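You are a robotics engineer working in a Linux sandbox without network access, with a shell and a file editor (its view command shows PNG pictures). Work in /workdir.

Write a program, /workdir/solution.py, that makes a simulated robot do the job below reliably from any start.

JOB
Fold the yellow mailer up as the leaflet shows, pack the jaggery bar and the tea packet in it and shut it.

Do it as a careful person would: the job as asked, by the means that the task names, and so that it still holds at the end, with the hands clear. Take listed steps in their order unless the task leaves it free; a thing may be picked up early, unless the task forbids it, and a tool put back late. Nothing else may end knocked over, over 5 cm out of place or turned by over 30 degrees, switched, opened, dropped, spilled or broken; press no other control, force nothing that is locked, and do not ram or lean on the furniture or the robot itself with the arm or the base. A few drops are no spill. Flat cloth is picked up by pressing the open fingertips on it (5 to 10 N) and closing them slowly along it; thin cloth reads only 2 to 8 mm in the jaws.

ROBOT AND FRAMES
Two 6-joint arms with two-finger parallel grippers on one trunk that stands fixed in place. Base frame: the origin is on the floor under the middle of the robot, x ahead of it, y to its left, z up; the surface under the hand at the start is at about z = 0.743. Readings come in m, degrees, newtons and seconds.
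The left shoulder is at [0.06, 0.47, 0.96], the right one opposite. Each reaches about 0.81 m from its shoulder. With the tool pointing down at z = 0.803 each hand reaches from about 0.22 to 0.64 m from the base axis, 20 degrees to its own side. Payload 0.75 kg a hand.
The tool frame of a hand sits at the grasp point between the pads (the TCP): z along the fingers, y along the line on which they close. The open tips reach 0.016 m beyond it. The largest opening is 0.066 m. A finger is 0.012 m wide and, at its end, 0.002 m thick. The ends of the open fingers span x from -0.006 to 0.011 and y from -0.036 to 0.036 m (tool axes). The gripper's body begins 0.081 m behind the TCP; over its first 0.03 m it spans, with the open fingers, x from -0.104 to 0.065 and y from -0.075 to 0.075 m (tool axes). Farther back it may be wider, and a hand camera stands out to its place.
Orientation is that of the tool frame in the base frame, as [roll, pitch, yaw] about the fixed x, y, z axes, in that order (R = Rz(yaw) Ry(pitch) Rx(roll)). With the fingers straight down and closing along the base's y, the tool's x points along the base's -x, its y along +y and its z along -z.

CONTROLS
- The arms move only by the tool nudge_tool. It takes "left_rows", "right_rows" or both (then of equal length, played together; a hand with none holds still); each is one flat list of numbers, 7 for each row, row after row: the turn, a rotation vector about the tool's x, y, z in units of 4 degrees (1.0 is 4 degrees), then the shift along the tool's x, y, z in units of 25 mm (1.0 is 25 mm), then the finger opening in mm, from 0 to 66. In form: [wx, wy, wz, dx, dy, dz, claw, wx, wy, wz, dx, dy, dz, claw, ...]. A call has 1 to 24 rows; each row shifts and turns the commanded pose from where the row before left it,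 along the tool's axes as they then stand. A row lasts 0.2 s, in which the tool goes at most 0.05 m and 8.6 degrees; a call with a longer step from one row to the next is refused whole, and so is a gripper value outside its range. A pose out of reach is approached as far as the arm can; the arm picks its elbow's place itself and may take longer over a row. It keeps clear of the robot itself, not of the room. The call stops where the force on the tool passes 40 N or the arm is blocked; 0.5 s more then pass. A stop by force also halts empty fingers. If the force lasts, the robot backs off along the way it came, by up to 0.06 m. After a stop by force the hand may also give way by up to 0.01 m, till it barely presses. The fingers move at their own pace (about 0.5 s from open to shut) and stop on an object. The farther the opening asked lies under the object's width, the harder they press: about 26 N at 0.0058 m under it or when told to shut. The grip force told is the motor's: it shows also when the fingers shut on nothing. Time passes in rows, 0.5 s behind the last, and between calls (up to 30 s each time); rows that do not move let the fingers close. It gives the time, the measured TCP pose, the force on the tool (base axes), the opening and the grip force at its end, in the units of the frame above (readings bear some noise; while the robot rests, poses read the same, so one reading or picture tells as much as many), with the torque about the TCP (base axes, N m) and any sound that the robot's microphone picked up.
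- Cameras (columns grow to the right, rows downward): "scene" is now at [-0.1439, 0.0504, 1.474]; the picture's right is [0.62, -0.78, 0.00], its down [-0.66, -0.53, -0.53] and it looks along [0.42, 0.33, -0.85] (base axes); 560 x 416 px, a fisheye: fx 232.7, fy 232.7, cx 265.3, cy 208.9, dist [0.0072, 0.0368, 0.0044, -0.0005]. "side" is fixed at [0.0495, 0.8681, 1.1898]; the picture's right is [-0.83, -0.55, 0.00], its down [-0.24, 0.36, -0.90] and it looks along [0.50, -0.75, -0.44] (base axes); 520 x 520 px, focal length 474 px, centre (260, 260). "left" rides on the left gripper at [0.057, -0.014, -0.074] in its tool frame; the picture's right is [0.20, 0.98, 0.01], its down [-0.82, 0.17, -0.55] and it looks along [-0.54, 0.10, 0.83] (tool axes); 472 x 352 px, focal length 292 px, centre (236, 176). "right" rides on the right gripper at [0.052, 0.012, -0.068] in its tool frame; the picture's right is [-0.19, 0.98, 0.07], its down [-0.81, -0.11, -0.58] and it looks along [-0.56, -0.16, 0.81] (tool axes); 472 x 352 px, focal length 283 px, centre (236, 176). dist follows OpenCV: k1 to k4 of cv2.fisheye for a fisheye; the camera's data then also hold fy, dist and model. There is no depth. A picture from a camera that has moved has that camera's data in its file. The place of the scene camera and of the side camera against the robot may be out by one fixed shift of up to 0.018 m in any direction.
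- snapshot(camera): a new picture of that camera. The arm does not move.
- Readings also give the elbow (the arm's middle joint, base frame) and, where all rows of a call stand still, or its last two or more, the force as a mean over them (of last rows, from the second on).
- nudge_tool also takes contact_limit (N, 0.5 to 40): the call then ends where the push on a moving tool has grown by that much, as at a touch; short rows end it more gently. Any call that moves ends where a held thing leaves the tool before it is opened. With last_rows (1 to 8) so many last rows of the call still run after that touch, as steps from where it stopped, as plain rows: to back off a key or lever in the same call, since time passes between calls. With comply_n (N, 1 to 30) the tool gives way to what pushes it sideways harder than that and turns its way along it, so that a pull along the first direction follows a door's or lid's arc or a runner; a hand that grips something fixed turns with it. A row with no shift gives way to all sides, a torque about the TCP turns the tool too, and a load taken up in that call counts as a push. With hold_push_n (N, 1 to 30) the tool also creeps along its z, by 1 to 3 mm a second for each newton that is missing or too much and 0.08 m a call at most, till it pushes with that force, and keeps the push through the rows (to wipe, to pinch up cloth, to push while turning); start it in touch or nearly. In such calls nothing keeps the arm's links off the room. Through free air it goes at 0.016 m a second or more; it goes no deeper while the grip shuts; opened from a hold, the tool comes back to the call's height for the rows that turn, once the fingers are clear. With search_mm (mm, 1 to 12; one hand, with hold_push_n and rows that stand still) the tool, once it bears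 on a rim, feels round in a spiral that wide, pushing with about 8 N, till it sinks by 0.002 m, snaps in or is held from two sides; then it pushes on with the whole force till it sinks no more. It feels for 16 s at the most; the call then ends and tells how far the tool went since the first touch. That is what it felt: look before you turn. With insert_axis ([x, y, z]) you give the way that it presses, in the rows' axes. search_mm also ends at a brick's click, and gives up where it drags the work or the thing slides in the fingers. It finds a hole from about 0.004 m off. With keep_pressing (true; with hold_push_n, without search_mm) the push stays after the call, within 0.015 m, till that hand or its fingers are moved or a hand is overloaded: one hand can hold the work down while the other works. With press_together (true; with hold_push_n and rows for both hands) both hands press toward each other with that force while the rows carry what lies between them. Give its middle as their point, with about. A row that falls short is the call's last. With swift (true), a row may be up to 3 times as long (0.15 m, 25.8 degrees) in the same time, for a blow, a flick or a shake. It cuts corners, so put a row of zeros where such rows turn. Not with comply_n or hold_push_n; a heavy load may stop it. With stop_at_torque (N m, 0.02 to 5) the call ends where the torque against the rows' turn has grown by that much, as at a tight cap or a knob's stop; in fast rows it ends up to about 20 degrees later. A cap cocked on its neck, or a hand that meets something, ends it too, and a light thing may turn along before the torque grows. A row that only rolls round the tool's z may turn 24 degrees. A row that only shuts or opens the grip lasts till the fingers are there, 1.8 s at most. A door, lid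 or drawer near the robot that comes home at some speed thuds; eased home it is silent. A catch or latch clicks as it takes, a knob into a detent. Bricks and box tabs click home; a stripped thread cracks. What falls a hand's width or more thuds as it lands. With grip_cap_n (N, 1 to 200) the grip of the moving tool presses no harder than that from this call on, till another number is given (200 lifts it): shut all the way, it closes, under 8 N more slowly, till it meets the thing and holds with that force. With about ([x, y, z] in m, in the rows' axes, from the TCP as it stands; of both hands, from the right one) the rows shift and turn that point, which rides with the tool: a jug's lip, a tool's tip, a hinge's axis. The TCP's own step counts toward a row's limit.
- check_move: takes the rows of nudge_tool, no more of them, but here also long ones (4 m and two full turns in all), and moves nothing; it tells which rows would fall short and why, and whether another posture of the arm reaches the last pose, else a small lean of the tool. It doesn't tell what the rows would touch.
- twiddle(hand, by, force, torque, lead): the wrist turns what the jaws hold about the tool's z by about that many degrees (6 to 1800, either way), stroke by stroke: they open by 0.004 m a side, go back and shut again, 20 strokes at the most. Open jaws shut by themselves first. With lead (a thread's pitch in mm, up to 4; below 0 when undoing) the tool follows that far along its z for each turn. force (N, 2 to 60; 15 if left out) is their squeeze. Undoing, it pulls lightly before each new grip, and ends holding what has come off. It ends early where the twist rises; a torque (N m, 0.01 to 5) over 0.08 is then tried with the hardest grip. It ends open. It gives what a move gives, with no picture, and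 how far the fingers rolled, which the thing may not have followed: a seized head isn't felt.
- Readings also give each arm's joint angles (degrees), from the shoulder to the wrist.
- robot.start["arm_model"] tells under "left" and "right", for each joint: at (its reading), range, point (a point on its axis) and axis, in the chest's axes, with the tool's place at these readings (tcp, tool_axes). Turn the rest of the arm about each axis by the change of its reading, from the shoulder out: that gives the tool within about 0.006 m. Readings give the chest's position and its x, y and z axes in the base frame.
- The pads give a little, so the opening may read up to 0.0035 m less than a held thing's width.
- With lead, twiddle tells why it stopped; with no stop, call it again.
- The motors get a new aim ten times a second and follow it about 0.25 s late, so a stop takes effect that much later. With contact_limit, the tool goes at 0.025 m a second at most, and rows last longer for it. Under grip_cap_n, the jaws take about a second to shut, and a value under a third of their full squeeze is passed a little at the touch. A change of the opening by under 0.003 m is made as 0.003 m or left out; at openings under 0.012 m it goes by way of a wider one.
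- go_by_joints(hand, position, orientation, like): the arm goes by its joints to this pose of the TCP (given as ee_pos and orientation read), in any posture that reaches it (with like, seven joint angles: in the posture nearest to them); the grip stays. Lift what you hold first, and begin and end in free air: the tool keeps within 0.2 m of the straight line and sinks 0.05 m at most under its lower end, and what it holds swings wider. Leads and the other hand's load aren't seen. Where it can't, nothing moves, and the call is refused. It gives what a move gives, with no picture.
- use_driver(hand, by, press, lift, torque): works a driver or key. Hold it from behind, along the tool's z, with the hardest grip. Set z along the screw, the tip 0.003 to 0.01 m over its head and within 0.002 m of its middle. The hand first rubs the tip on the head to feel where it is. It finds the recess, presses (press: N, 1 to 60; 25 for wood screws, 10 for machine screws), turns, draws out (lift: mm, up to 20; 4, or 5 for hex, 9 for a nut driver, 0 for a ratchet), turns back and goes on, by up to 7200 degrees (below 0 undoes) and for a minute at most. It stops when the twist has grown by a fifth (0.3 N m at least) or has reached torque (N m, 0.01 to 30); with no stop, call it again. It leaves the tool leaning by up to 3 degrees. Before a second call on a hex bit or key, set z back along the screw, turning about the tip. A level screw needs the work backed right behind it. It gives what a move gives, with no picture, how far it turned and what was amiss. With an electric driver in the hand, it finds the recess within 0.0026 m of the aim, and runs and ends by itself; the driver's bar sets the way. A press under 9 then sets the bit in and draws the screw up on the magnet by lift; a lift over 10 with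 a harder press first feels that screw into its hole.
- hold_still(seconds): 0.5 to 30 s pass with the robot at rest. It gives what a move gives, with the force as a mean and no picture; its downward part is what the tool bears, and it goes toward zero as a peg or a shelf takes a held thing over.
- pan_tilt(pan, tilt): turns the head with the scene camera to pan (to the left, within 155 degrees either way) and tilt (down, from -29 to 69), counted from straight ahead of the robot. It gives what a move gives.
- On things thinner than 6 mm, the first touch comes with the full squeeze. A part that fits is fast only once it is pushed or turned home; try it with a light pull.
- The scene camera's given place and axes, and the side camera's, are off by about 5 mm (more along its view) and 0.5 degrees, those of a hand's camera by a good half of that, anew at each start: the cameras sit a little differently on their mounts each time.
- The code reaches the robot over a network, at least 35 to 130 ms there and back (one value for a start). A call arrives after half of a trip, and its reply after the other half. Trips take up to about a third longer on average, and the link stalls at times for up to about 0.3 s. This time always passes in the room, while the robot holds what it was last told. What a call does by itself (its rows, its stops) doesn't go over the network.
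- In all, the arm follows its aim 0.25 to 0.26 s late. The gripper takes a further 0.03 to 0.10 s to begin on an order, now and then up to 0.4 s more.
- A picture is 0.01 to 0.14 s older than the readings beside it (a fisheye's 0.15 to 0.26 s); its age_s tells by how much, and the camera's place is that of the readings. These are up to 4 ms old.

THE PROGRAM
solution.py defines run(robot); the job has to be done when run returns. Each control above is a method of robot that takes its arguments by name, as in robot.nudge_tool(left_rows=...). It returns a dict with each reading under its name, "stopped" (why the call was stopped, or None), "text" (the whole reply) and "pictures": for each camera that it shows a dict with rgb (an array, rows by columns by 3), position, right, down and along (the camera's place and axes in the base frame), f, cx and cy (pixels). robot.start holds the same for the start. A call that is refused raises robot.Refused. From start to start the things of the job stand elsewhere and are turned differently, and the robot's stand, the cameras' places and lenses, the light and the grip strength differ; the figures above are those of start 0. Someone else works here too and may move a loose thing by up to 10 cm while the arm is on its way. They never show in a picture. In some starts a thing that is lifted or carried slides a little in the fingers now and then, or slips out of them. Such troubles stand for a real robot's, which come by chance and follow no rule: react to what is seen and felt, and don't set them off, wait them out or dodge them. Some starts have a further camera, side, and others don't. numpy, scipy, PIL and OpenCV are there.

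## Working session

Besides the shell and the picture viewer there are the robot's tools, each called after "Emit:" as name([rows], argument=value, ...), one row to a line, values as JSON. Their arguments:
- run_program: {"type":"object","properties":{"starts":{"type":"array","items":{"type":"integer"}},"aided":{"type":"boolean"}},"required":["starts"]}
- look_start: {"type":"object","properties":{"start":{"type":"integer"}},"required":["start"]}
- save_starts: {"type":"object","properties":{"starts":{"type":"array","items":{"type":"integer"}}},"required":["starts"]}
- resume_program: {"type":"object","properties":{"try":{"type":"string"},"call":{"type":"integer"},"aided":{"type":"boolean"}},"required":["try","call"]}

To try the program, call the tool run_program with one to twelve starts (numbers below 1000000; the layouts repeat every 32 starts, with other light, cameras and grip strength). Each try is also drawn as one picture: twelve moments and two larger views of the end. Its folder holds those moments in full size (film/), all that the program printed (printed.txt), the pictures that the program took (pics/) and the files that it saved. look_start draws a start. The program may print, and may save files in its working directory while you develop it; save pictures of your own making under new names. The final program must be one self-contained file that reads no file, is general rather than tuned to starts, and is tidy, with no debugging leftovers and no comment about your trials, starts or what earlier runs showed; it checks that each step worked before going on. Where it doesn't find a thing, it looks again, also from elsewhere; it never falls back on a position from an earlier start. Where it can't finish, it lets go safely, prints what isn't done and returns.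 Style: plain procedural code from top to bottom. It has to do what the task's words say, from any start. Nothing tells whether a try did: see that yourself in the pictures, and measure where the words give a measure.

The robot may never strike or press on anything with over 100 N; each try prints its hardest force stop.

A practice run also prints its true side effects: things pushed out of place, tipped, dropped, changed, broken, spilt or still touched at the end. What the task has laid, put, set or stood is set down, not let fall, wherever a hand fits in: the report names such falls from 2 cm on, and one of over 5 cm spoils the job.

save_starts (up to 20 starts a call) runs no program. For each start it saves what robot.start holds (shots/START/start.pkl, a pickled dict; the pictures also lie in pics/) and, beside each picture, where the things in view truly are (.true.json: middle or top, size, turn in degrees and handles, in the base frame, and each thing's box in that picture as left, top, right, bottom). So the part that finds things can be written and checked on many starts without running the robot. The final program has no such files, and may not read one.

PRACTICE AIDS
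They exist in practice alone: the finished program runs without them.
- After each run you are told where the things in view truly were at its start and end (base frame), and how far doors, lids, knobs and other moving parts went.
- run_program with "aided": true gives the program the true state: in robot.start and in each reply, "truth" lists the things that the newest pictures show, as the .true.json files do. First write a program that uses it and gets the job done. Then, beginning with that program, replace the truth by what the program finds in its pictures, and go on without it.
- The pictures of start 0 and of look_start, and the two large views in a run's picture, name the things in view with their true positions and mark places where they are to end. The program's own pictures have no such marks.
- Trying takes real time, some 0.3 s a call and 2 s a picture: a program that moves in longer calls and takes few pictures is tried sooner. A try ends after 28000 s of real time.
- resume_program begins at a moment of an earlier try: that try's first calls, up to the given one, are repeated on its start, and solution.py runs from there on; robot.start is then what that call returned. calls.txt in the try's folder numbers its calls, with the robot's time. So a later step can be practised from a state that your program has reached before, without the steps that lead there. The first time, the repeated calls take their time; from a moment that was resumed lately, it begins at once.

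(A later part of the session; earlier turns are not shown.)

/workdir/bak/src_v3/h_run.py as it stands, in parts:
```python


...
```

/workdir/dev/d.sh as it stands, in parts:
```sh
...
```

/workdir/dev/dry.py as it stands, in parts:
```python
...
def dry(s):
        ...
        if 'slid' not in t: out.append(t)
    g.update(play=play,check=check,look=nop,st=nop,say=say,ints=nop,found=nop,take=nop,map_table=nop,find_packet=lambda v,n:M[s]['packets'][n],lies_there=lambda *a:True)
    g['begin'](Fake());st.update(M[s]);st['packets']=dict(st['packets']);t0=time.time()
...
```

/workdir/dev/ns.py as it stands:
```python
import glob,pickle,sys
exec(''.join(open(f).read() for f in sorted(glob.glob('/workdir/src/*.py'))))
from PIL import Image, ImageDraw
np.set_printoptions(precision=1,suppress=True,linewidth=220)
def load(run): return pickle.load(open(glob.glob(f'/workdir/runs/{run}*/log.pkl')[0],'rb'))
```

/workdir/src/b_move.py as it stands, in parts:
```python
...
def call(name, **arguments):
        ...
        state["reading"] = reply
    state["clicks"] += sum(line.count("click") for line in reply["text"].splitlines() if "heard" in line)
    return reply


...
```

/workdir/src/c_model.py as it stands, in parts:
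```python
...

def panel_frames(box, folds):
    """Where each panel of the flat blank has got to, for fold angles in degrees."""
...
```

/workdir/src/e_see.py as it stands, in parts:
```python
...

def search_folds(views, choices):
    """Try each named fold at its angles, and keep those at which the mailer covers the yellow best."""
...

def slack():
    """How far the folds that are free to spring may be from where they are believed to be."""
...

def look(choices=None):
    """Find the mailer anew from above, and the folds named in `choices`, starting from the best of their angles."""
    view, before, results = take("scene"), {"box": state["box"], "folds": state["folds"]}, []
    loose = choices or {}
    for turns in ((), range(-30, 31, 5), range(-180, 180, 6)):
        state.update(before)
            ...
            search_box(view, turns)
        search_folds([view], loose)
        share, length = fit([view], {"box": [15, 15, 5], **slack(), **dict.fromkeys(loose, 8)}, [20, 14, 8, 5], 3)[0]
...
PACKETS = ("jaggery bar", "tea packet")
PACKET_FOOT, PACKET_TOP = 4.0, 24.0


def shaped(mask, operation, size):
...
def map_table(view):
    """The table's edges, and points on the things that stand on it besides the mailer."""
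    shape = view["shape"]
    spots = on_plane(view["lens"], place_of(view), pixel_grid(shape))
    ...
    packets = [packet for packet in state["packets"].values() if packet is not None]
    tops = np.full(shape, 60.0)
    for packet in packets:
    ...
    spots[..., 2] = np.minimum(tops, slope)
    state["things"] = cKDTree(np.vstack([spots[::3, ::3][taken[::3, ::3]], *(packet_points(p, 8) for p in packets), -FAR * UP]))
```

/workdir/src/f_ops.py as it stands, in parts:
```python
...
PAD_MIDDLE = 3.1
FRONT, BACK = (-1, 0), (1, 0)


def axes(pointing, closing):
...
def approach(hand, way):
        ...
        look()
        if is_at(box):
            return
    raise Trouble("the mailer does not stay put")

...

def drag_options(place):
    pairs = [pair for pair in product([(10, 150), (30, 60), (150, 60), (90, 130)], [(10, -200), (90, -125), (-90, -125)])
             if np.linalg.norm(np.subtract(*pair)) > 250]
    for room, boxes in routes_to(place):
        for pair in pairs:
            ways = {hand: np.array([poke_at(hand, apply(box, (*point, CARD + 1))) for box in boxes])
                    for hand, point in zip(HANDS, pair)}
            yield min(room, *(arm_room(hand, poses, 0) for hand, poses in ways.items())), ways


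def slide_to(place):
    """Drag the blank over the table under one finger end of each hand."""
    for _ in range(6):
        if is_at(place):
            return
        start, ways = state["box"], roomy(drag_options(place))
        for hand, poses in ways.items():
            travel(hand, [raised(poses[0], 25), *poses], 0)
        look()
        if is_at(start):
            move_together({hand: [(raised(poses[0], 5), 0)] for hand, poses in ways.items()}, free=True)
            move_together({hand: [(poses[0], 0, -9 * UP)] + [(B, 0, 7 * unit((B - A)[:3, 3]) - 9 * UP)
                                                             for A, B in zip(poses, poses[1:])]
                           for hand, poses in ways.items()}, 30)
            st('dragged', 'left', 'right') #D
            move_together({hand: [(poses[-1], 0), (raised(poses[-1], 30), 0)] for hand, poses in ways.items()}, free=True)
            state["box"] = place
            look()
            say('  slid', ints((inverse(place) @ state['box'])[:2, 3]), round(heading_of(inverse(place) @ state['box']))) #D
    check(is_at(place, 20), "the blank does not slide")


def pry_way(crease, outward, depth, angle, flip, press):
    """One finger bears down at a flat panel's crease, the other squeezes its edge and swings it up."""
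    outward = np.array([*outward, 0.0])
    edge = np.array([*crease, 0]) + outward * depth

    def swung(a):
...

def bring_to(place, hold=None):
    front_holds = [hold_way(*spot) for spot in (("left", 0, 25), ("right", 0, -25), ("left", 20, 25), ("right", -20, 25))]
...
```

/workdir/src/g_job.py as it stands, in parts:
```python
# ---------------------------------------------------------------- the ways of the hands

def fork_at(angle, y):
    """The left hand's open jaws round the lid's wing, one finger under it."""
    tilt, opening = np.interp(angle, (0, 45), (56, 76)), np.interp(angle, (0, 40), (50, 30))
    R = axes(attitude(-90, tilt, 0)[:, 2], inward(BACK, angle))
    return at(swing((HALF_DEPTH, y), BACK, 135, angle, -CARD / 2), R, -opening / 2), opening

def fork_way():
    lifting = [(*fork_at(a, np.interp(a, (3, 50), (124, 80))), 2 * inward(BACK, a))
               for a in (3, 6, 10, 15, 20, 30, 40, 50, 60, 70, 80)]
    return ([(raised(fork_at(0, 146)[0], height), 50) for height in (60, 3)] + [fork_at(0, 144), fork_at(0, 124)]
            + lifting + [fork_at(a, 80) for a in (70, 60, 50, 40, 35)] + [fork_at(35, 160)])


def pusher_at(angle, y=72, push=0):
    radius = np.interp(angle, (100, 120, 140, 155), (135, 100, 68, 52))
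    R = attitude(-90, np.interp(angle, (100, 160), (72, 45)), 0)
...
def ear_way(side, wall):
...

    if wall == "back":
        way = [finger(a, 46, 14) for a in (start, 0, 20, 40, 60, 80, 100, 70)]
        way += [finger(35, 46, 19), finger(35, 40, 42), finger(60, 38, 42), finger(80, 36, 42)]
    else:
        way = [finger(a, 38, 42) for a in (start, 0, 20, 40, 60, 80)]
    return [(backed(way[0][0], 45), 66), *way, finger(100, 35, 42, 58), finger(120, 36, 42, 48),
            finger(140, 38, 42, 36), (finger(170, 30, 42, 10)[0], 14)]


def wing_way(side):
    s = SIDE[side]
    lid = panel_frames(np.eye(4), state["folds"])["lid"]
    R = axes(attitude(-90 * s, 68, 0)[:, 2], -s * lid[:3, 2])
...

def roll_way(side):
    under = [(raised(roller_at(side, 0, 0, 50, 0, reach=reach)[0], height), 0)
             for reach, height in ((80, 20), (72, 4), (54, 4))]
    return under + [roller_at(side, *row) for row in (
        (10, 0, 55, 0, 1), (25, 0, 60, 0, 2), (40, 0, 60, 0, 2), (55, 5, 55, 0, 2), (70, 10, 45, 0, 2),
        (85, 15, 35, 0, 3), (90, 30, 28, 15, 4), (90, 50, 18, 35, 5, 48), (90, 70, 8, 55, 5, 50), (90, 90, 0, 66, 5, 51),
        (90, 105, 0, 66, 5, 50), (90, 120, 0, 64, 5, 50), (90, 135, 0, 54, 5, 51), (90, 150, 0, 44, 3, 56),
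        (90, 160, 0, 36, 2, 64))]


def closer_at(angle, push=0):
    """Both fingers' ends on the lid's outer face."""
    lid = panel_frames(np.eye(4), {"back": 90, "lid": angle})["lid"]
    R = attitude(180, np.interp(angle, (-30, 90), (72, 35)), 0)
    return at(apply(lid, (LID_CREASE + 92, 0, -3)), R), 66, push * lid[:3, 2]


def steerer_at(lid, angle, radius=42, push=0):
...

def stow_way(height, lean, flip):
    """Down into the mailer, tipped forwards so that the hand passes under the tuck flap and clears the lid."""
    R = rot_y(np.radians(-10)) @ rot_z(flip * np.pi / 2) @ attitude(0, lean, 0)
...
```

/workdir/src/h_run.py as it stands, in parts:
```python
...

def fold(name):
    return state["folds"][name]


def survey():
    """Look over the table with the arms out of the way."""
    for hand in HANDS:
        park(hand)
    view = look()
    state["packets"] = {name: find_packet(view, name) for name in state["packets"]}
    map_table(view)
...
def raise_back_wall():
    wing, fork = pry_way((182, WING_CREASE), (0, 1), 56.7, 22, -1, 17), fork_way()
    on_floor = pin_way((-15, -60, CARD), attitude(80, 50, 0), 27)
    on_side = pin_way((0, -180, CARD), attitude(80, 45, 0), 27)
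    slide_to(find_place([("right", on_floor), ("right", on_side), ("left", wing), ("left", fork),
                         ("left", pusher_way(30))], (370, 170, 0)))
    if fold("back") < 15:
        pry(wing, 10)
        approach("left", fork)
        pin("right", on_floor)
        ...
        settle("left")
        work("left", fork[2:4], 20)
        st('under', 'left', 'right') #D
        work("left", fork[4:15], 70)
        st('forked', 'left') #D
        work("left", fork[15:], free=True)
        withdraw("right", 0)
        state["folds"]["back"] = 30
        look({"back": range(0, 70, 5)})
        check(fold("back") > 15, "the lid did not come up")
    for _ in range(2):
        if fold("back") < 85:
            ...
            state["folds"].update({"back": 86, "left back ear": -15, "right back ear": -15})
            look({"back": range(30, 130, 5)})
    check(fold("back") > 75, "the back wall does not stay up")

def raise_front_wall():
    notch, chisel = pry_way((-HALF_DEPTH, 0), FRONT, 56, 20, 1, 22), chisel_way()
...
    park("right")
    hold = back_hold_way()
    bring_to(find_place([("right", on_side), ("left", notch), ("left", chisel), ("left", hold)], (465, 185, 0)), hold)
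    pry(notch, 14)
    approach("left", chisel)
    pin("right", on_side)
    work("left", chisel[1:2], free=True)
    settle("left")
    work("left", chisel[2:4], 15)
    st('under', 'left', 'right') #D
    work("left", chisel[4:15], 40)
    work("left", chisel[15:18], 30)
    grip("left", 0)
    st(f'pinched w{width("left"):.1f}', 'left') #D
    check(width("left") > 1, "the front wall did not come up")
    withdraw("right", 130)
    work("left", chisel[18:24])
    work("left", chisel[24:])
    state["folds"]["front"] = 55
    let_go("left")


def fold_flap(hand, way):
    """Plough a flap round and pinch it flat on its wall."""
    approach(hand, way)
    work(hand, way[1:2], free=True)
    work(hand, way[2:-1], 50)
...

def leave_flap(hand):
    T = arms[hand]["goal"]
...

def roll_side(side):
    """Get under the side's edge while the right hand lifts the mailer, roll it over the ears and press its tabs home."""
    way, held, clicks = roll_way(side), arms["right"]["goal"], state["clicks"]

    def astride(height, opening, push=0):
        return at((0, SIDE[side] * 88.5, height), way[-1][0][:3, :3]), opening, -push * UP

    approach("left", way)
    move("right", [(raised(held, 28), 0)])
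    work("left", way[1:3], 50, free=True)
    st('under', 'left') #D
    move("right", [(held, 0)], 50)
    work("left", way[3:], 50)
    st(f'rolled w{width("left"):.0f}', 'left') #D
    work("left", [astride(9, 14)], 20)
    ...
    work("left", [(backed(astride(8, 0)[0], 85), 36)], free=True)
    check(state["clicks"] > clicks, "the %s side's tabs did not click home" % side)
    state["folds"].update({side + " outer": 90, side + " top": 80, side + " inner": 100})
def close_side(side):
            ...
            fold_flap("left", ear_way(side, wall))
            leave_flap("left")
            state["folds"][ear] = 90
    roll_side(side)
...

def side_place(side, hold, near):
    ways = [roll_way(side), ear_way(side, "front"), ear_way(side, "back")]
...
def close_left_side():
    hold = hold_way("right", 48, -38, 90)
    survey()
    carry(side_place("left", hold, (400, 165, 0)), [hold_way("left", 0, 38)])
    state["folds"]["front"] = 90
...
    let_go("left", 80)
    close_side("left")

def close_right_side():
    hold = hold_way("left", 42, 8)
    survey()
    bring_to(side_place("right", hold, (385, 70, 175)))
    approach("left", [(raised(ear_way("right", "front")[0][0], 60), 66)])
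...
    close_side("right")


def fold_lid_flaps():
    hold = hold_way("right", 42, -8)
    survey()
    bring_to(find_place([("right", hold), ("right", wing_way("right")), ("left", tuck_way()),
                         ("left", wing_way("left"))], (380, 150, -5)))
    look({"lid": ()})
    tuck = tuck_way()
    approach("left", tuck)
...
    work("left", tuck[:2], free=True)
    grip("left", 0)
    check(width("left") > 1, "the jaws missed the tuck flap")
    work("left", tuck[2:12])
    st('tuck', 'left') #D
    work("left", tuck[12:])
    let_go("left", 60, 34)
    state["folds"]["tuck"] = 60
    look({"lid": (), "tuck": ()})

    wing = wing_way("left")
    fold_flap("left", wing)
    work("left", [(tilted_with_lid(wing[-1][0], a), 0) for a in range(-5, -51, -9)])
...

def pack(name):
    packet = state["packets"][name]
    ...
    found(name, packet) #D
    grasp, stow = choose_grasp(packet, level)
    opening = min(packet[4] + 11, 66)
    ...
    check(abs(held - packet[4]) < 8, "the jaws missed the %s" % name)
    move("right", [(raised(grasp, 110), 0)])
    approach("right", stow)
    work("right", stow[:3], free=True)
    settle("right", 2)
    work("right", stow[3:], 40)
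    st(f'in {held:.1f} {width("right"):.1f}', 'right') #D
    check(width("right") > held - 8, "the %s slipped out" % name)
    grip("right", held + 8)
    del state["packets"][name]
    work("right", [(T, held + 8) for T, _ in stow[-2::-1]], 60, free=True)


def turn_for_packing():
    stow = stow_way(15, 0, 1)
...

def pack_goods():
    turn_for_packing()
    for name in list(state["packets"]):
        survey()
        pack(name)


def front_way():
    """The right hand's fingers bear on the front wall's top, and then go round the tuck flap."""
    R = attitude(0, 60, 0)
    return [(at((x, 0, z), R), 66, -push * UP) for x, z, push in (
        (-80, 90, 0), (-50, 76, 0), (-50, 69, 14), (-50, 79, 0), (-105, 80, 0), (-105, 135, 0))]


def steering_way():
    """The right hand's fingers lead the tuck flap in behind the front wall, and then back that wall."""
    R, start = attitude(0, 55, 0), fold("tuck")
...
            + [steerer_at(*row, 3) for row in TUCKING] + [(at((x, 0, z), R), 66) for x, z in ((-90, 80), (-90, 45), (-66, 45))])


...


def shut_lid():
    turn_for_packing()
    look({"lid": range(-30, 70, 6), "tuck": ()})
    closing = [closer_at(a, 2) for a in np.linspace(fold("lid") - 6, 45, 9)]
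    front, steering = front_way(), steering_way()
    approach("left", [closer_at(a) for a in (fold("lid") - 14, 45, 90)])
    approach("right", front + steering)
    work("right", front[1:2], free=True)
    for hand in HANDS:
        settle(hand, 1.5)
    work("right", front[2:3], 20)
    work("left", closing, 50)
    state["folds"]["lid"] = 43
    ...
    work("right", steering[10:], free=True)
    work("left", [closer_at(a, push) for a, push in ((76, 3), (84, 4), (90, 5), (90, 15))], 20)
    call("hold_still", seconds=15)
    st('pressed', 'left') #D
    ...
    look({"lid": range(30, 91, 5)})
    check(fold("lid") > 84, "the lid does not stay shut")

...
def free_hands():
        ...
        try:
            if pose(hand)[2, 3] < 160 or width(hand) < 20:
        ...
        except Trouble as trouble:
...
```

View /tmp/m.png

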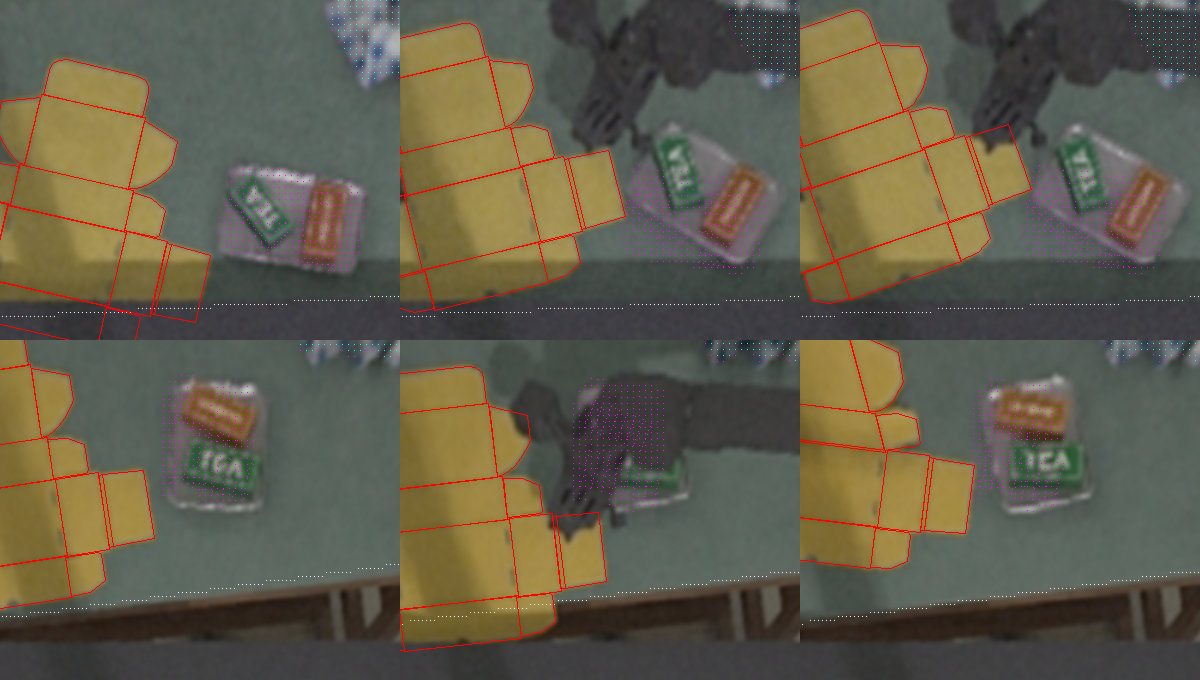

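```bash
cd /workdir; python3 - <<'E'
def sub(f,a,b,new):
    s=open(f).read();i=s.index(a);j=s.index(b,i) if b else len(s);open(f,'w').write(s[:i]+new+s[j:])
def rep(f,a,b):
    s=open(f).read();assert a in s,a;open(f,'w').write(s.replace(a,b))
open('dev/ed.py','w').write('''import glob
def _f(a):
    fs=[f for f in glob.glob('/workdir/src/*.py') if a in open(f).read()];assert len(fs)==1,(a,fs);return fs[0]
def sub(a,b,new):
    f=_f(a);s=open(f).read();i=s.index(a);j=s.index(b,i) if b else len(s);open(f,'w').write(s[:i]+new+s[j:])
def rep(a,b):
    f=_f(a);s=open(f).read();open(f,'w').write(s.replace(a,b))
''')
E
cd dev; python3 - <<'E'
from ed import *
sub("def drag_options","def pry_way",'''def drag_options(place):
    pairs = [dict(zip(HANDS, [(*left, CARD + 1), (*right, CARD + 1)]))
             for left, right in product([(10, 150), (30, 50), (150, 50), (90, 115)], [(10, -195), (90, -115), (-90, -115)])
             if np.linalg.norm(np.subtract(left, right)) > 230]
    for room, boxes in routes_to(place):
        for spots in pairs:
            ways = {hand: np.array([poke_at(hand, apply(box, spots[hand])) for box in boxes]) for hand in HANDS}
            yield min(room, *(arm_room(hand, poses, 0) for hand, poses in ways.items())), (boxes, spots, ways)


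def drag(boxes, spots):
    """Press on the blank at two spots and lead it along its route, making up at each look for what it lags."""
    aims = {hand: apply(state["box"], spots[hand]) for hand in HANDS}
    move_together({hand: [(raised(poke_at(hand, aims[hand]), 5), 0)] for hand in HANDS}, free=True)
    for box in [state["box"]] + boxes[2::2] + boxes[-1:] * 3:
        aims = {hand: apply(box @ inverse(state["box"]), aims[hand]) for hand in HANDS}
        move_together({hand: [(poke_at(hand, aims[hand]), 0, -11 * UP)] for hand in HANDS}, 40)
        state["box"] = blend(state["box"], box, 0.7)
        look()
        slip = max(np.linalg.norm(pose(hand)[:3, 3] - apply(state["box"], spots[hand])) for hand in HANDS)
        st(f"drag {ints((inverse(box) @ state['box'])[:2, 3])} {heading_of(inverse(box) @ state['box']):.0f}", 'left', 'right') #D
        if is_at(boxes[-1], 6) or slip > 25:
            break
    ends = {hand: poke_at(hand, np.array([*pose(hand)[:2, 3], CARD + 1])) for hand in HANDS}
    move_together({hand: [(T, 0, -8 * UP), (raised(T, 30), 0)] for hand, T in ends.items()}, free=True)


def slide_to(place):
    start, (boxes, spots, ways) = state["box"], roomy(drag_options(place))
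    for hand, poses in ways.items():
        travel(hand, [raised(poses[0], 25), *poses], 0)
    look()
    if is_at(start):
        drag(boxes, spots)


''')
sub("def bring_to",None,'''def bring_to(place):
    """Move the mailer by the means that its state allows: slid while it is flat, later carried by a wall."""
    for _ in range(5):
        if is_at(place, 12):
            return
        if fold("front") > 35:
            carry(place, [hold_way(*spot) for spot in FRONT_HOLDS])
            let_go("left", 90)
        elif fold("back") > 55:
            carry(place, [back_hold_way()])
            let_go("left", 90, 66)
        else:
            slide_to(place)
        look()
    check(is_at(place, 25), "the mailer does not go where it is led")
''')
rep("FRONT, BACK = (-1, 0), (1, 0)\n",'''FRONT, BACK = (-1, 0), (1, 0)
FRONT_HOLDS = (("left", 0, 25), ("right", 0, -25), ("left", 20, 25), ("right", -20, 25))
''')
rep('''def fold(name):
    return state["folds"][name]


''','')
rep('''def panel_frames(box, folds):''','''def fold(name):
    return state["folds"][name]


def panel_frames(box, folds):''')
rep("if np.linalg.norm(np.subtract(left, right)) > 230]",'if np.linalg.norm(np.subtract(left, right)) > 230 and (fold("back") < 5 or max(left[0], right[0]) < HALF_DEPTH)]')
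rep('''    slide_to(find_place([("right", on_floor)''','''    bring_to(find_place([("right", on_floor)''')
rep('''    tops = np.full(shape, 60.0)''','''    blocks = [packet_points(packet, 8) for packet in packets]
    if len(packets) == 2 and np.linalg.norm((packets[0] - packets[1])[:2]) < 125:
        x, y = (packets[0] - packets[1])[:2]
        state["tray"] = [*(packets[0] + packets[1])[:2] / 2, np.degrees(np.arctan2(y, x)), *TRAY_SIZE]
    if "tray" in state:
        blocks.append(packet_points(state["tray"], 16) * [1, 1, 0.5])
    tops = np.full(shape, 60.0)''')
rep("*(packet_points(p, 8) for p in packets), -FAR","*blocks, -FAR")
rep("PACKET_FOOT, PACKET_TOP = 4.0, 24.0\n","PACKET_FOOT, PACKET_TOP = 4.0, 24.0\nTRAY_SIZE = (190, 125)\n")
rep('''    """The table's edges, and points on the things that stand on it besides the mailer."""''','''    """The table's edges, and points on the things that stand on it besides the mailer.
    The packets' tray mirrors the table, so it is placed by the packets."""''')
# fork
sub("def fork_way","def pusher_at",'''def fork_way():
    lifting = [(*fork_at(a, np.interp(a, (3, 35), (106, 78))), 2 * inward(BACK, a))
               for a in (3, 6, 10, 15, 20, 30, 40, 50, 60, 70, 80)]
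    return ([(raised(fork_at(0, 146)[0], height), 50) for height in (60, 3)]
            + [fork_at(0, 144), fork_at(0, 124), fork_at(1, 106)]
            + lifting + [fork_at(a, 80) for a in (70, 60, 50, 40, 35)] + [fork_at(35, 160)])


''')
rep("fork[2:4], 20","fork[2:5], 20");rep("fork[4:15]","fork[5:16]");rep("fork[15:]","fork[16:]")
# ears
sub('''    if wall == "back":
        way = [finger(a, 46''',"def wing_way",'''    if wall == "back":
        rows = [(start, 45, 14), (0, 45, 14), (20, 45, 14), (40, 45, 15), (60, 42, 16), (80, 40, 17), (100, 39, 18),
                (65, 42, 18), (30, 42, 19), (30, 40, 42), (60, 38, 42), (80, 36, 42, 62), (100, 34, 42, 48),
                (120, 32, 42, 37), (140, 28, 42, 27), (170, 22, 42, 10)]
    else:
        rows = [(a, 38, 42) for a in (start, 0, 20, 40, 60, 80)]
        rows += [(100, 35, 42, 58), (120, 36, 42, 48), (140, 38, 42, 36), (170, 30, 42, 10)]
    way = [finger(*row) for row in rows]
    return [(backed(way[0][0], 45), 66), *way[:-1], (way[-1][0], 14)]


''')
sub("def leave_flap","def roll_side",'''def leave_flap(hand, aside=0):
    """Open and draw back. Stepping `aside` with the jaws keeps one finger behind the wall as the flap springs up."""
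    T = arms[hand]["goal"] @ frame((0, aside, 0))
    move(hand, [(blend(arms[hand]["goal"], T, 0.3), 30), (T, 66), (backed(T, 25), 66), (backed(T, 75), 66)], 50, free=True)


''')
rep('''            leave_flap("left")
''','''            leave_flap("left", -30 * SIDE[side] * (wall == "back"))
''')
E
cd ..; grep -n 'state\["folds"\]\["[a-z ]*"\][^=]' src/*.py | grep -v '\] = ' | cut -c1-140
```

```text
src/e_see.py:266:    if state["folds"]["back"] < 15:
src/e_see.py:269:    return {**dict.fromkeys(("front", "back"), 1 if state["folds"]["left outer"] > 80 else 5), "lid": 3, **dict.fromkeys(fl
src/f_ops.py:200:    T = on_wall(state["folds"]["back"])
src/g_job.py:60:    lids = [panel_frames(np.eye(4), {**state["folds"], "lid": a})["lid"] for a in (angle, state["folds"]["lid"])]
```

```bash
cd /workdir/dev; python3 - <<'E'
from ed import *
import re,glob
sub("def search_folds","def slack",'''def search_folds(view, guesses):
    """Of these guesses at some folds, keep the one with which the mailer covers the yellow best."""
    T, votes, believed = place_of(view), evidence(view), state["folds"]

    def cover(folds):
        change = sum(abs(folds[name] - believed[name]) for name in folds)
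        return votes[silhouette(view, T, panel_frames(state["box"], folds)) > 0].sum() - change / 4

    state["folds"] = max([believed] + [{**believed, **guess} for guess in guesses], key=cover)


def any_of(**angles):
    return [dict(zip(angles, values)) for values in product(*angles.values())]


def as_believed(*names):
    return [{name: fold(name) for name in names}]


''')
rep('''def look(choices=None):
    """Find the mailer anew from above, and the folds named in `choices`, starting from the best of their angles."""''','''def look(guesses=({},)):
    """Find the mailer anew from above, and the folds that are guessed at, starting from the best guess."""''')
rep("    loose = choices or {}\n","    loose = guesses[0]\n")
rep("search_folds([view], loose)","search_folds(view, guesses)")
rep('''        if is_at(box):
            return
''','''        check(is_at(box, 35), "the mailer has been moved")
        if is_at(box):
            return
''')
rep("def fork_way():\n","def fork_way(depth):\n");rep("(106, 78)","(depth, 78)");rep("fork_at(1, 106)","fork_at(1, depth)")
sub("def roll_way","def closer_at",'''def roll_way(side):
    """From under the flat side's edge, or from outside a side that has sprung back, up and over into the mailer."""
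    if fold(side + " outer") < 25:
        way = [(raised(roller_at(side, 0, 0, 50, 0, reach=reach)[0], height), 0)
               for reach, height in ((80, 20), (72, 4), (54, 4))]
        rows = [(10, 0, 55, 0, 1), (25, 0, 60, 0, 2), (40, 0, 60, 0, 2), (55, 5, 55, 0, 2), (70, 10, 45, 0, 2),
                (85, 15, 35, 0, 3), (90, 30, 28, 15, 4), (90, 50, 18, 35, 5, 48), (90, 70, 8, 55, 5, 50),
                (90, 90, 0, 66, 5, 51)]
    else:
        way = [(backed(roller_at(side, 50, 95, 40, 66, 0, 48)[0], distance), 66) for distance in (70, 30, 8)]
        rows = [(50, 110, 40, 66, 2, 48), (65, 110, 25, 66, 2, 48), (80, 110, 10, 66, 3, 50)]
    rows += [(90, 105, 0, 66, 5, 50), (90, 120, 0, 64, 5, 50), (90, 135, 0, 54, 5, 51), (90, 150, 0, 44, 3, 56),
             (90, 160, 0, 36, 2, 64)]
    return way + [roller_at(side, *row) for row in rows]


''')
sub("def stow_way","    \"\"\"Down into",'''def front_way():
    """The right hand's fingers bear on the front wall's top, and then go round the tuck flap."""
    return [(at((x, 0, z), attitude(0, 60, 0)), 66, -push * UP) for x, z, push in (
        (-80, 90, 0), (-50, 76, 0), (-50, 69, 14), (-50, 79, 0), (-105, 80, 0), (-105, 135, 0))]


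def steering_way():
    """The right hand's fingers lead the tuck flap in behind the front wall, and then back that wall."""
    start = min(fold("tuck"), 65)
    return ([steerer_at(45, start - 15)] + [steerer_at(45, a, push=2) for a in np.linspace(start, 115, 5)]
            + [steerer_at(*row, 3) for row in TUCKING]
            + [(at((x, 0, z), attitude(0, 55, 0)), 66) for x, z in ((-90, 80), (-90, 45), (-66, 45))])


def stow_way(height, lean, flip):
''')
rep('''the ways of the hands

''','''the ways of the hands

TUCKING = ((52, 114, 42), (58, 113, 42), (63, 110, 40), (67, 107, 37))  # lid, tuck flap, the fingers' place on it


''')
s=open('/workdir/src/h_run.py').read()
def cut(a,b,new):
    global s;i=s.index(a);j=s.index(b,i);s=s[:i]+new+s[j:]
def r(a,b):
    global s;assert a in s,a;s=s.replace(a,b)
r("def survey():","def survey(guesses=({},)):");r("    view = look()\n","    view = look(guesses)\n")
r("-1, 17), fork_way()",'-1, 17), fork_way(78 if state["failures"] else 106)')
r('''    bring_to(find_place([("right", on_floor), ("right", on_side)''','''    survey(any_of(back=range(0, 100, 5)) if state["failures"] else as_believed())
    bring_to(find_place([("right", on_floor), ("right", on_side)''')
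r('''        pry(wing, 10)
''','''        if fold("left wing") < 25:
            pry(wing, 10)
''')
r('''        state["folds"]["back"] = 30
        look({"back": range(0, 70, 5)})
        check(fold("back") > 15, "the lid did not come up")
''','''        state["folds"].update({"back": 30, "left wing": 9})
        look(any_of(back=range(0, 70, 5)))
        if fold("back") < 15:
            survey([{"left wing": angle} for angle in (0, 40)])
            raise Trouble("the lid did not come up")
''')
r('look({"back": range(30, 130, 5)})','look(any_of(back=range(30, 130, 5)))')
cut("def raise_front_wall","def fold_flap",'''def raise_front_wall():
    notch, chisel = pry_way((-HALF_DEPTH, 0), FRONT, 56, 20, 1, 22), chisel_way()
    on_side = pin_way((-5, -110, CARD), attitude(80, 52, 0), 36)
    survey(any_of(front=range(0, 56, 5)))
    if fold("front") > 35:
        return
    bring_to(find_place([("right", on_side), ("left", notch), ("left", chisel), ("left", back_hold_way())], (465, 185, 0)))
    if fold("front") < 10:
        pry(notch, 14)
        state["folds"]["front"] = 6
    approach("left", chisel)
    pin("right", on_side)
    work("left", chisel[1:2], free=True)
    settle("left")
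    work("left", chisel[2:4], 15)
    st('under', 'left', 'right') #D
    work("left", chisel[4:15], 40)
    work("left", chisel[15:18], 30)
    grip("left", 0)
    st(f'pinched w{width("left"):.1f}', 'left') #D
    check(width("left") > 1, "the front wall did not come up")
    withdraw("right", 130)
    work("left", chisel[18:24])
    work("left", chisel[24:])
    state["folds"]["front"] = 52
    let_go("left")


''')
cut("def roll_side","    st(f'rolled",'''def roll_side(side):
    """Get under the side's edge while the right hand lifts the mailer, roll it over the ears and press its tabs home."""
    way, held = roll_way(side), arms["right"]["goal"]

    def astride(height, opening, push=0):
        return at((0, SIDE[side] * 88.5, height), way[-1][0][:3, :3]), opening, -push * UP

    approach("left", way)
    move("right", [(raised(held, 28 * (fold(side + " outer") < 25)), 0)])
    work("left", way[1:3], 50, free=True)
    st('under', 'left') #D
    move("right", [(held, 0)], 50)
    work("left", way[3:], 50)
''')
cut('''    check(state["clicks"] > clicks''',"def side_place",'''

def side_states(side):
    """Flat, sprung back and locked."""
    return [dict(zip((side + " outer", side + " top", side + " inner"), angles))
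            for angles in ((0, 0, 0), (25, 5, 5), (51, 35, 68), (90, 80, 100))]


def close_side(side):
    for wall in ("front", "back"):
        ear = "%s %s ear" % (side, wall)
        if fold(ear) < 70:
            fold_flap("left", ear_way(side, wall))
            leave_flap("left", -30 * SIDE[side] * (wall == "back"))
            state["folds"][ear] = 90
    if side == "left" and state["failures"]:
        nudge = [pusher_at(68, 165), pusher_at(68), pusher_at(100, push=2), pusher_at(80), pusher_at(80, 170)]
        approach("left", nudge)
        work("left", nudge[1:], 60)
    roll_side(side)
    state["folds"].update(side_states(side)[-1], back=90)
    let_go("right", 110)
    survey(side_states(side))
    check(fold(side + " outer") > 75, "the %s side's tabs do not hold" % side)
    state["folds"].update(side_states(side)[-1])


''')
r('''    hold = hold_way("right", 48, -38, 90)
    survey()
''','''    hold = hold_way("right", 48, -38, 90)
    state["folds"]["front"] = 52
    survey(side_states("left") if state["failures"] else as_believed("back"))
    if fold("left outer") > 75:
        state["folds"].update(side_states("left")[-1], front=90, back=90)
        return
''')
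r('''    hold = hold_way("left", 42, 8)
    survey()
''','''    hold = hold_way("left", 42, 8)
    if state["failures"]:
        survey(side_states("right"))
    if fold("right outer") > 75:
        state["folds"].update(side_states("right")[-1])
        return
''')
cut("def fold_lid_flaps",'''    wing = wing_way("left")''','''def fold_lid_flaps():
    hold = hold_way("right", 42, -8)
    state["folds"]["left wing"] = min(fold("left wing"), 100)
    survey(any_of(lid=(-24, 0), tuck=(0, 30, 60)) if state["failures"] else as_believed("lid"))
    bring_to(find_place([("right", hold), ("right", wing_way("right")), ("left", tuck_way()),
                         ("left", wing_way("left"))], (380, 150, -5)))
    tuck = tuck_way()
    approach("left", tuck)
    hold_wall("right", hold)
    if fold("tuck") < 45:
        work("left", tuck[:2], free=True)
        grip("left", 0)
        check(width("left") > 1, "the jaws missed the tuck flap")
        work("left", tuck[2:12])
        st('tuck', 'left') #D
        work("left", tuck[12:])
        let_go("left", 60, 34)
        state["folds"]["tuck"] = 60
        look(as_believed("lid"))

''')
r('look({"lid": ()})','look(as_believed("lid"))');r('look({"lid": (), "tuck": ()})','look(as_believed("lid"))')
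cut("def pack(name)","    grasp, stow = choose_grasp(packet, level)",'''def seek_packet(name):
    """Look closely with the right hand's camera where the packet was seen from above, or else round about."""
    seen = state["packets"][name]
    spots = ([] if seen is None else [seen[:2]]) + [(430, -200), (400, -60), (560, -130), (330, -300), (540, -330)]
    for spot in spots:
        for distance in (300, 240) if seen is None or spot is not spots[0] else (240, 240):
            middle = np.array([*spot, PACKET_TOP])
            travel("right", [viewing_pose("right", middle, poke_at("right", middle)[:3, :3], distance)], 66)
            call("hold_still", seconds=0.5)
            packet = find_packet(take("right"), name)
            if packet is None:
                break
            if np.linalg.norm(packet[:2] - spot) < 30:
                return packet
            spot = packet[:2]
    raise Trouble("the %s is not seen" % name)


def pack(name):
    packet, level = seek_packet(name), CARD + 21 * (len(PACKETS) - len(state["packets"]))
    found(name, packet) #D
''')
r('''    move("right", [(raised(grasp, 110), 0)])
''','''    state["taken at"] = grasp
    move("right", [(raised(grasp, 110), 0)])
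''')
r('''    work("right", stow[3:], 40)
''','''    check(width("right") > held - 8, "the %s slipped out" % name)
    work("right", stow[3:], 40)
''')
r('''    del state["packets"][name]
''','''    del state["packets"][name], state["taken at"]
''')
cut("def turn_for_packing","def pack_goods",'''def put_back():
    """Set down a packet that is still in the right hand where it was taken."""
    grasp = state.pop("taken at", None)
    if grasp is not None and width("right") > 15:
        T = arms["right"]["goal"]
        move("right", [(backed(T, max(110 - T[2, 3], 0)), 0)])
        travel("right", [raised(grasp, 60), grasp], 0)
        move("right", [(raised(grasp, 2), 0)], 40)


def turn_for_packing():
    bring_to(find_place([("right", stow_way(15, 0, 1)), ("right", front_way() + steering_way()),
                         ("left", [closer_at(a) for a in (-35, 0, 45, 90)])], (360, 50, 90)))


''')
cut("def pack_goods","    front, steering = front_way()",'''def pack_goods():
    survey()
    turn_for_packing()
    for name in list(state["packets"]):
        survey()
        pack(name)


def tuck_in():
    """The left hand brings the lid down while the right one steadies the mailer and steers the tuck flap."""
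    closing = [closer_at(a, 2) for a in np.linspace(min(fold("lid"), 45) - 6, 45, 9)]
''')
cut('''    work("left", [closer_at(a, push) for a, push in ((76''','''    call("hold_still", seconds=15)''','''

def shut_lid():
    survey(any_of(lid=range(-30, 91, 6), tuck=(60, 90)) if state["failures"] else as_believed("lid"))
    if fold("lid") < 0:
        turn_for_packing()
    if fold("lid") < 60:
        tuck_in()
    else:
        approach("left", [closer_at(a) for a in (fold("lid") - 20, 90)])
    work("left", [closer_at(a, push) for a, push in ((76, 3), (84, 4), (90, 5), (90, 15))], 20)
''')
cut('''    for hand in HANDS:
        park(hand)
    look({"lid": range(30''','''    check(fold("lid") > 84''','''    survey(any_of(lid=range(30, 91, 5)))
''')
r('''        try:
            if pose(hand)[2, 3] < 160''','''        try:
            put_back()
            if pose(hand)[2, 3] < 160''')
r(" clicks=0,","")
open('/workdir/src/h_run.py','w').write(s)
sub('''    state["clicks"] +=''',"    return reply",'')
for f in glob.glob('/workdir/src/[d-h]*.py'):
    t=open(f).read();open(f,'w').write(re.sub(r'state\["folds"\]\[("[a-z ]*")\](?! = )',r'fold(\1)',t))
E
sed -i 's/look=nop,/look=nop,/' dry.py; ./d.sh 0 1 8 10 24
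```

```text
0: |1 [340 170] 0/7 tight 4 |2 [465 260] -14/0 |3 [355 210] -7/8 |4 [385 130] 175/4 |5 |6 [390 35] 97/-4 grasp 25 5 grasp 10 6 |7 [390 35] 97/-4 t679 cpu30
 raise_front_wall:1533 ljump -28; raise_front_wall:1534 ljump -28; pack:1719 card 10
1: |1 |2 |3 [415 165] 0/9 |4 |5 |6 grasp 0 7 grasp 0 7 |7 t666 cpu3
8: |1 [310 200] 0/3 |2 [465 260] -14/-2 |3 [355 225] -7/7 |4 [385 130] 175/4 |5 |6 [330 65] 111/6 grasp 0 7 grasp 0 7 |7 [330 65] 111/6 t666 cpu30
 raise_front_wall:1533 ljump -28; raise_front_wall:1534 ljump -28
10: |1 [370 185] 21/4 |2 [465 200] 0/9 |3 [400 210] 0/9 |4 [415 70] -178/8 |5 |6 grasp 0 7 grasp 0 7 |7 t673 cpu8
24: |1 tight -8 |2 |3 [415 165] 0/9 |4 |5 |6 [375 35] 90/12 grasp 0 7 grasp 0 7 |7 [375 35] 90/12 t667 cpu4solution.py:523: UserWarning: Gimbal lock detected. Setting third angle to zero since it is not possible to uniquely determine all angles.
  def park(hand):
solution.py:316: UserWarning: Gimbal lock detected. Setting third angle to zero since it is not possible to uniquely determine all angles.
  def move(hand, way, speed=100, **options):
solution.py:523: UserWarning: Gimbal lock detected. Setting third angle to zero since it is not possible to uniquely determine all angles.
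  def park(hand):
solution.py:316: UserWarning: Gimbal lock detected. Setting third angle to zero since it is not possible to uniquely determine all angles.
  def move(hand, way, speed=100, **options):
solution.py:523: UserWarning: Gimbal lock detected. Setting third angle to zero since it is not possible to uniquely determine all angles.
  def park(hand):
solution.py:316: UserWarning: Gimbal lock detected. Setting third angle to zero since it is not possible to uniquely determine all angles.
  def move(hand, way, speed=100, **options):
solution.py:523: UserWarning: Gimbal lock detected. Setting third angle to zero since it is not possible to uniquely determine all angles.
  def park(hand):
solution.py:316: UserWarning: Gimbal lock detected. Setting third angle to zero since it is not possible to uniquely determine all angles.
  def move(hand, way, speed=100, **options):
solution.py:523: UserWarning: Gimbal lock detected. Setting third angle to zero since it is not possible to uniquely determine all angles.
  def park(hand):
solution.py:316: UserWarning: Gimbal lock detected. Setting third angle to zero since it is not possible to uniquely determine all angles.
  def move(hand, way, speed=100, **options):
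```

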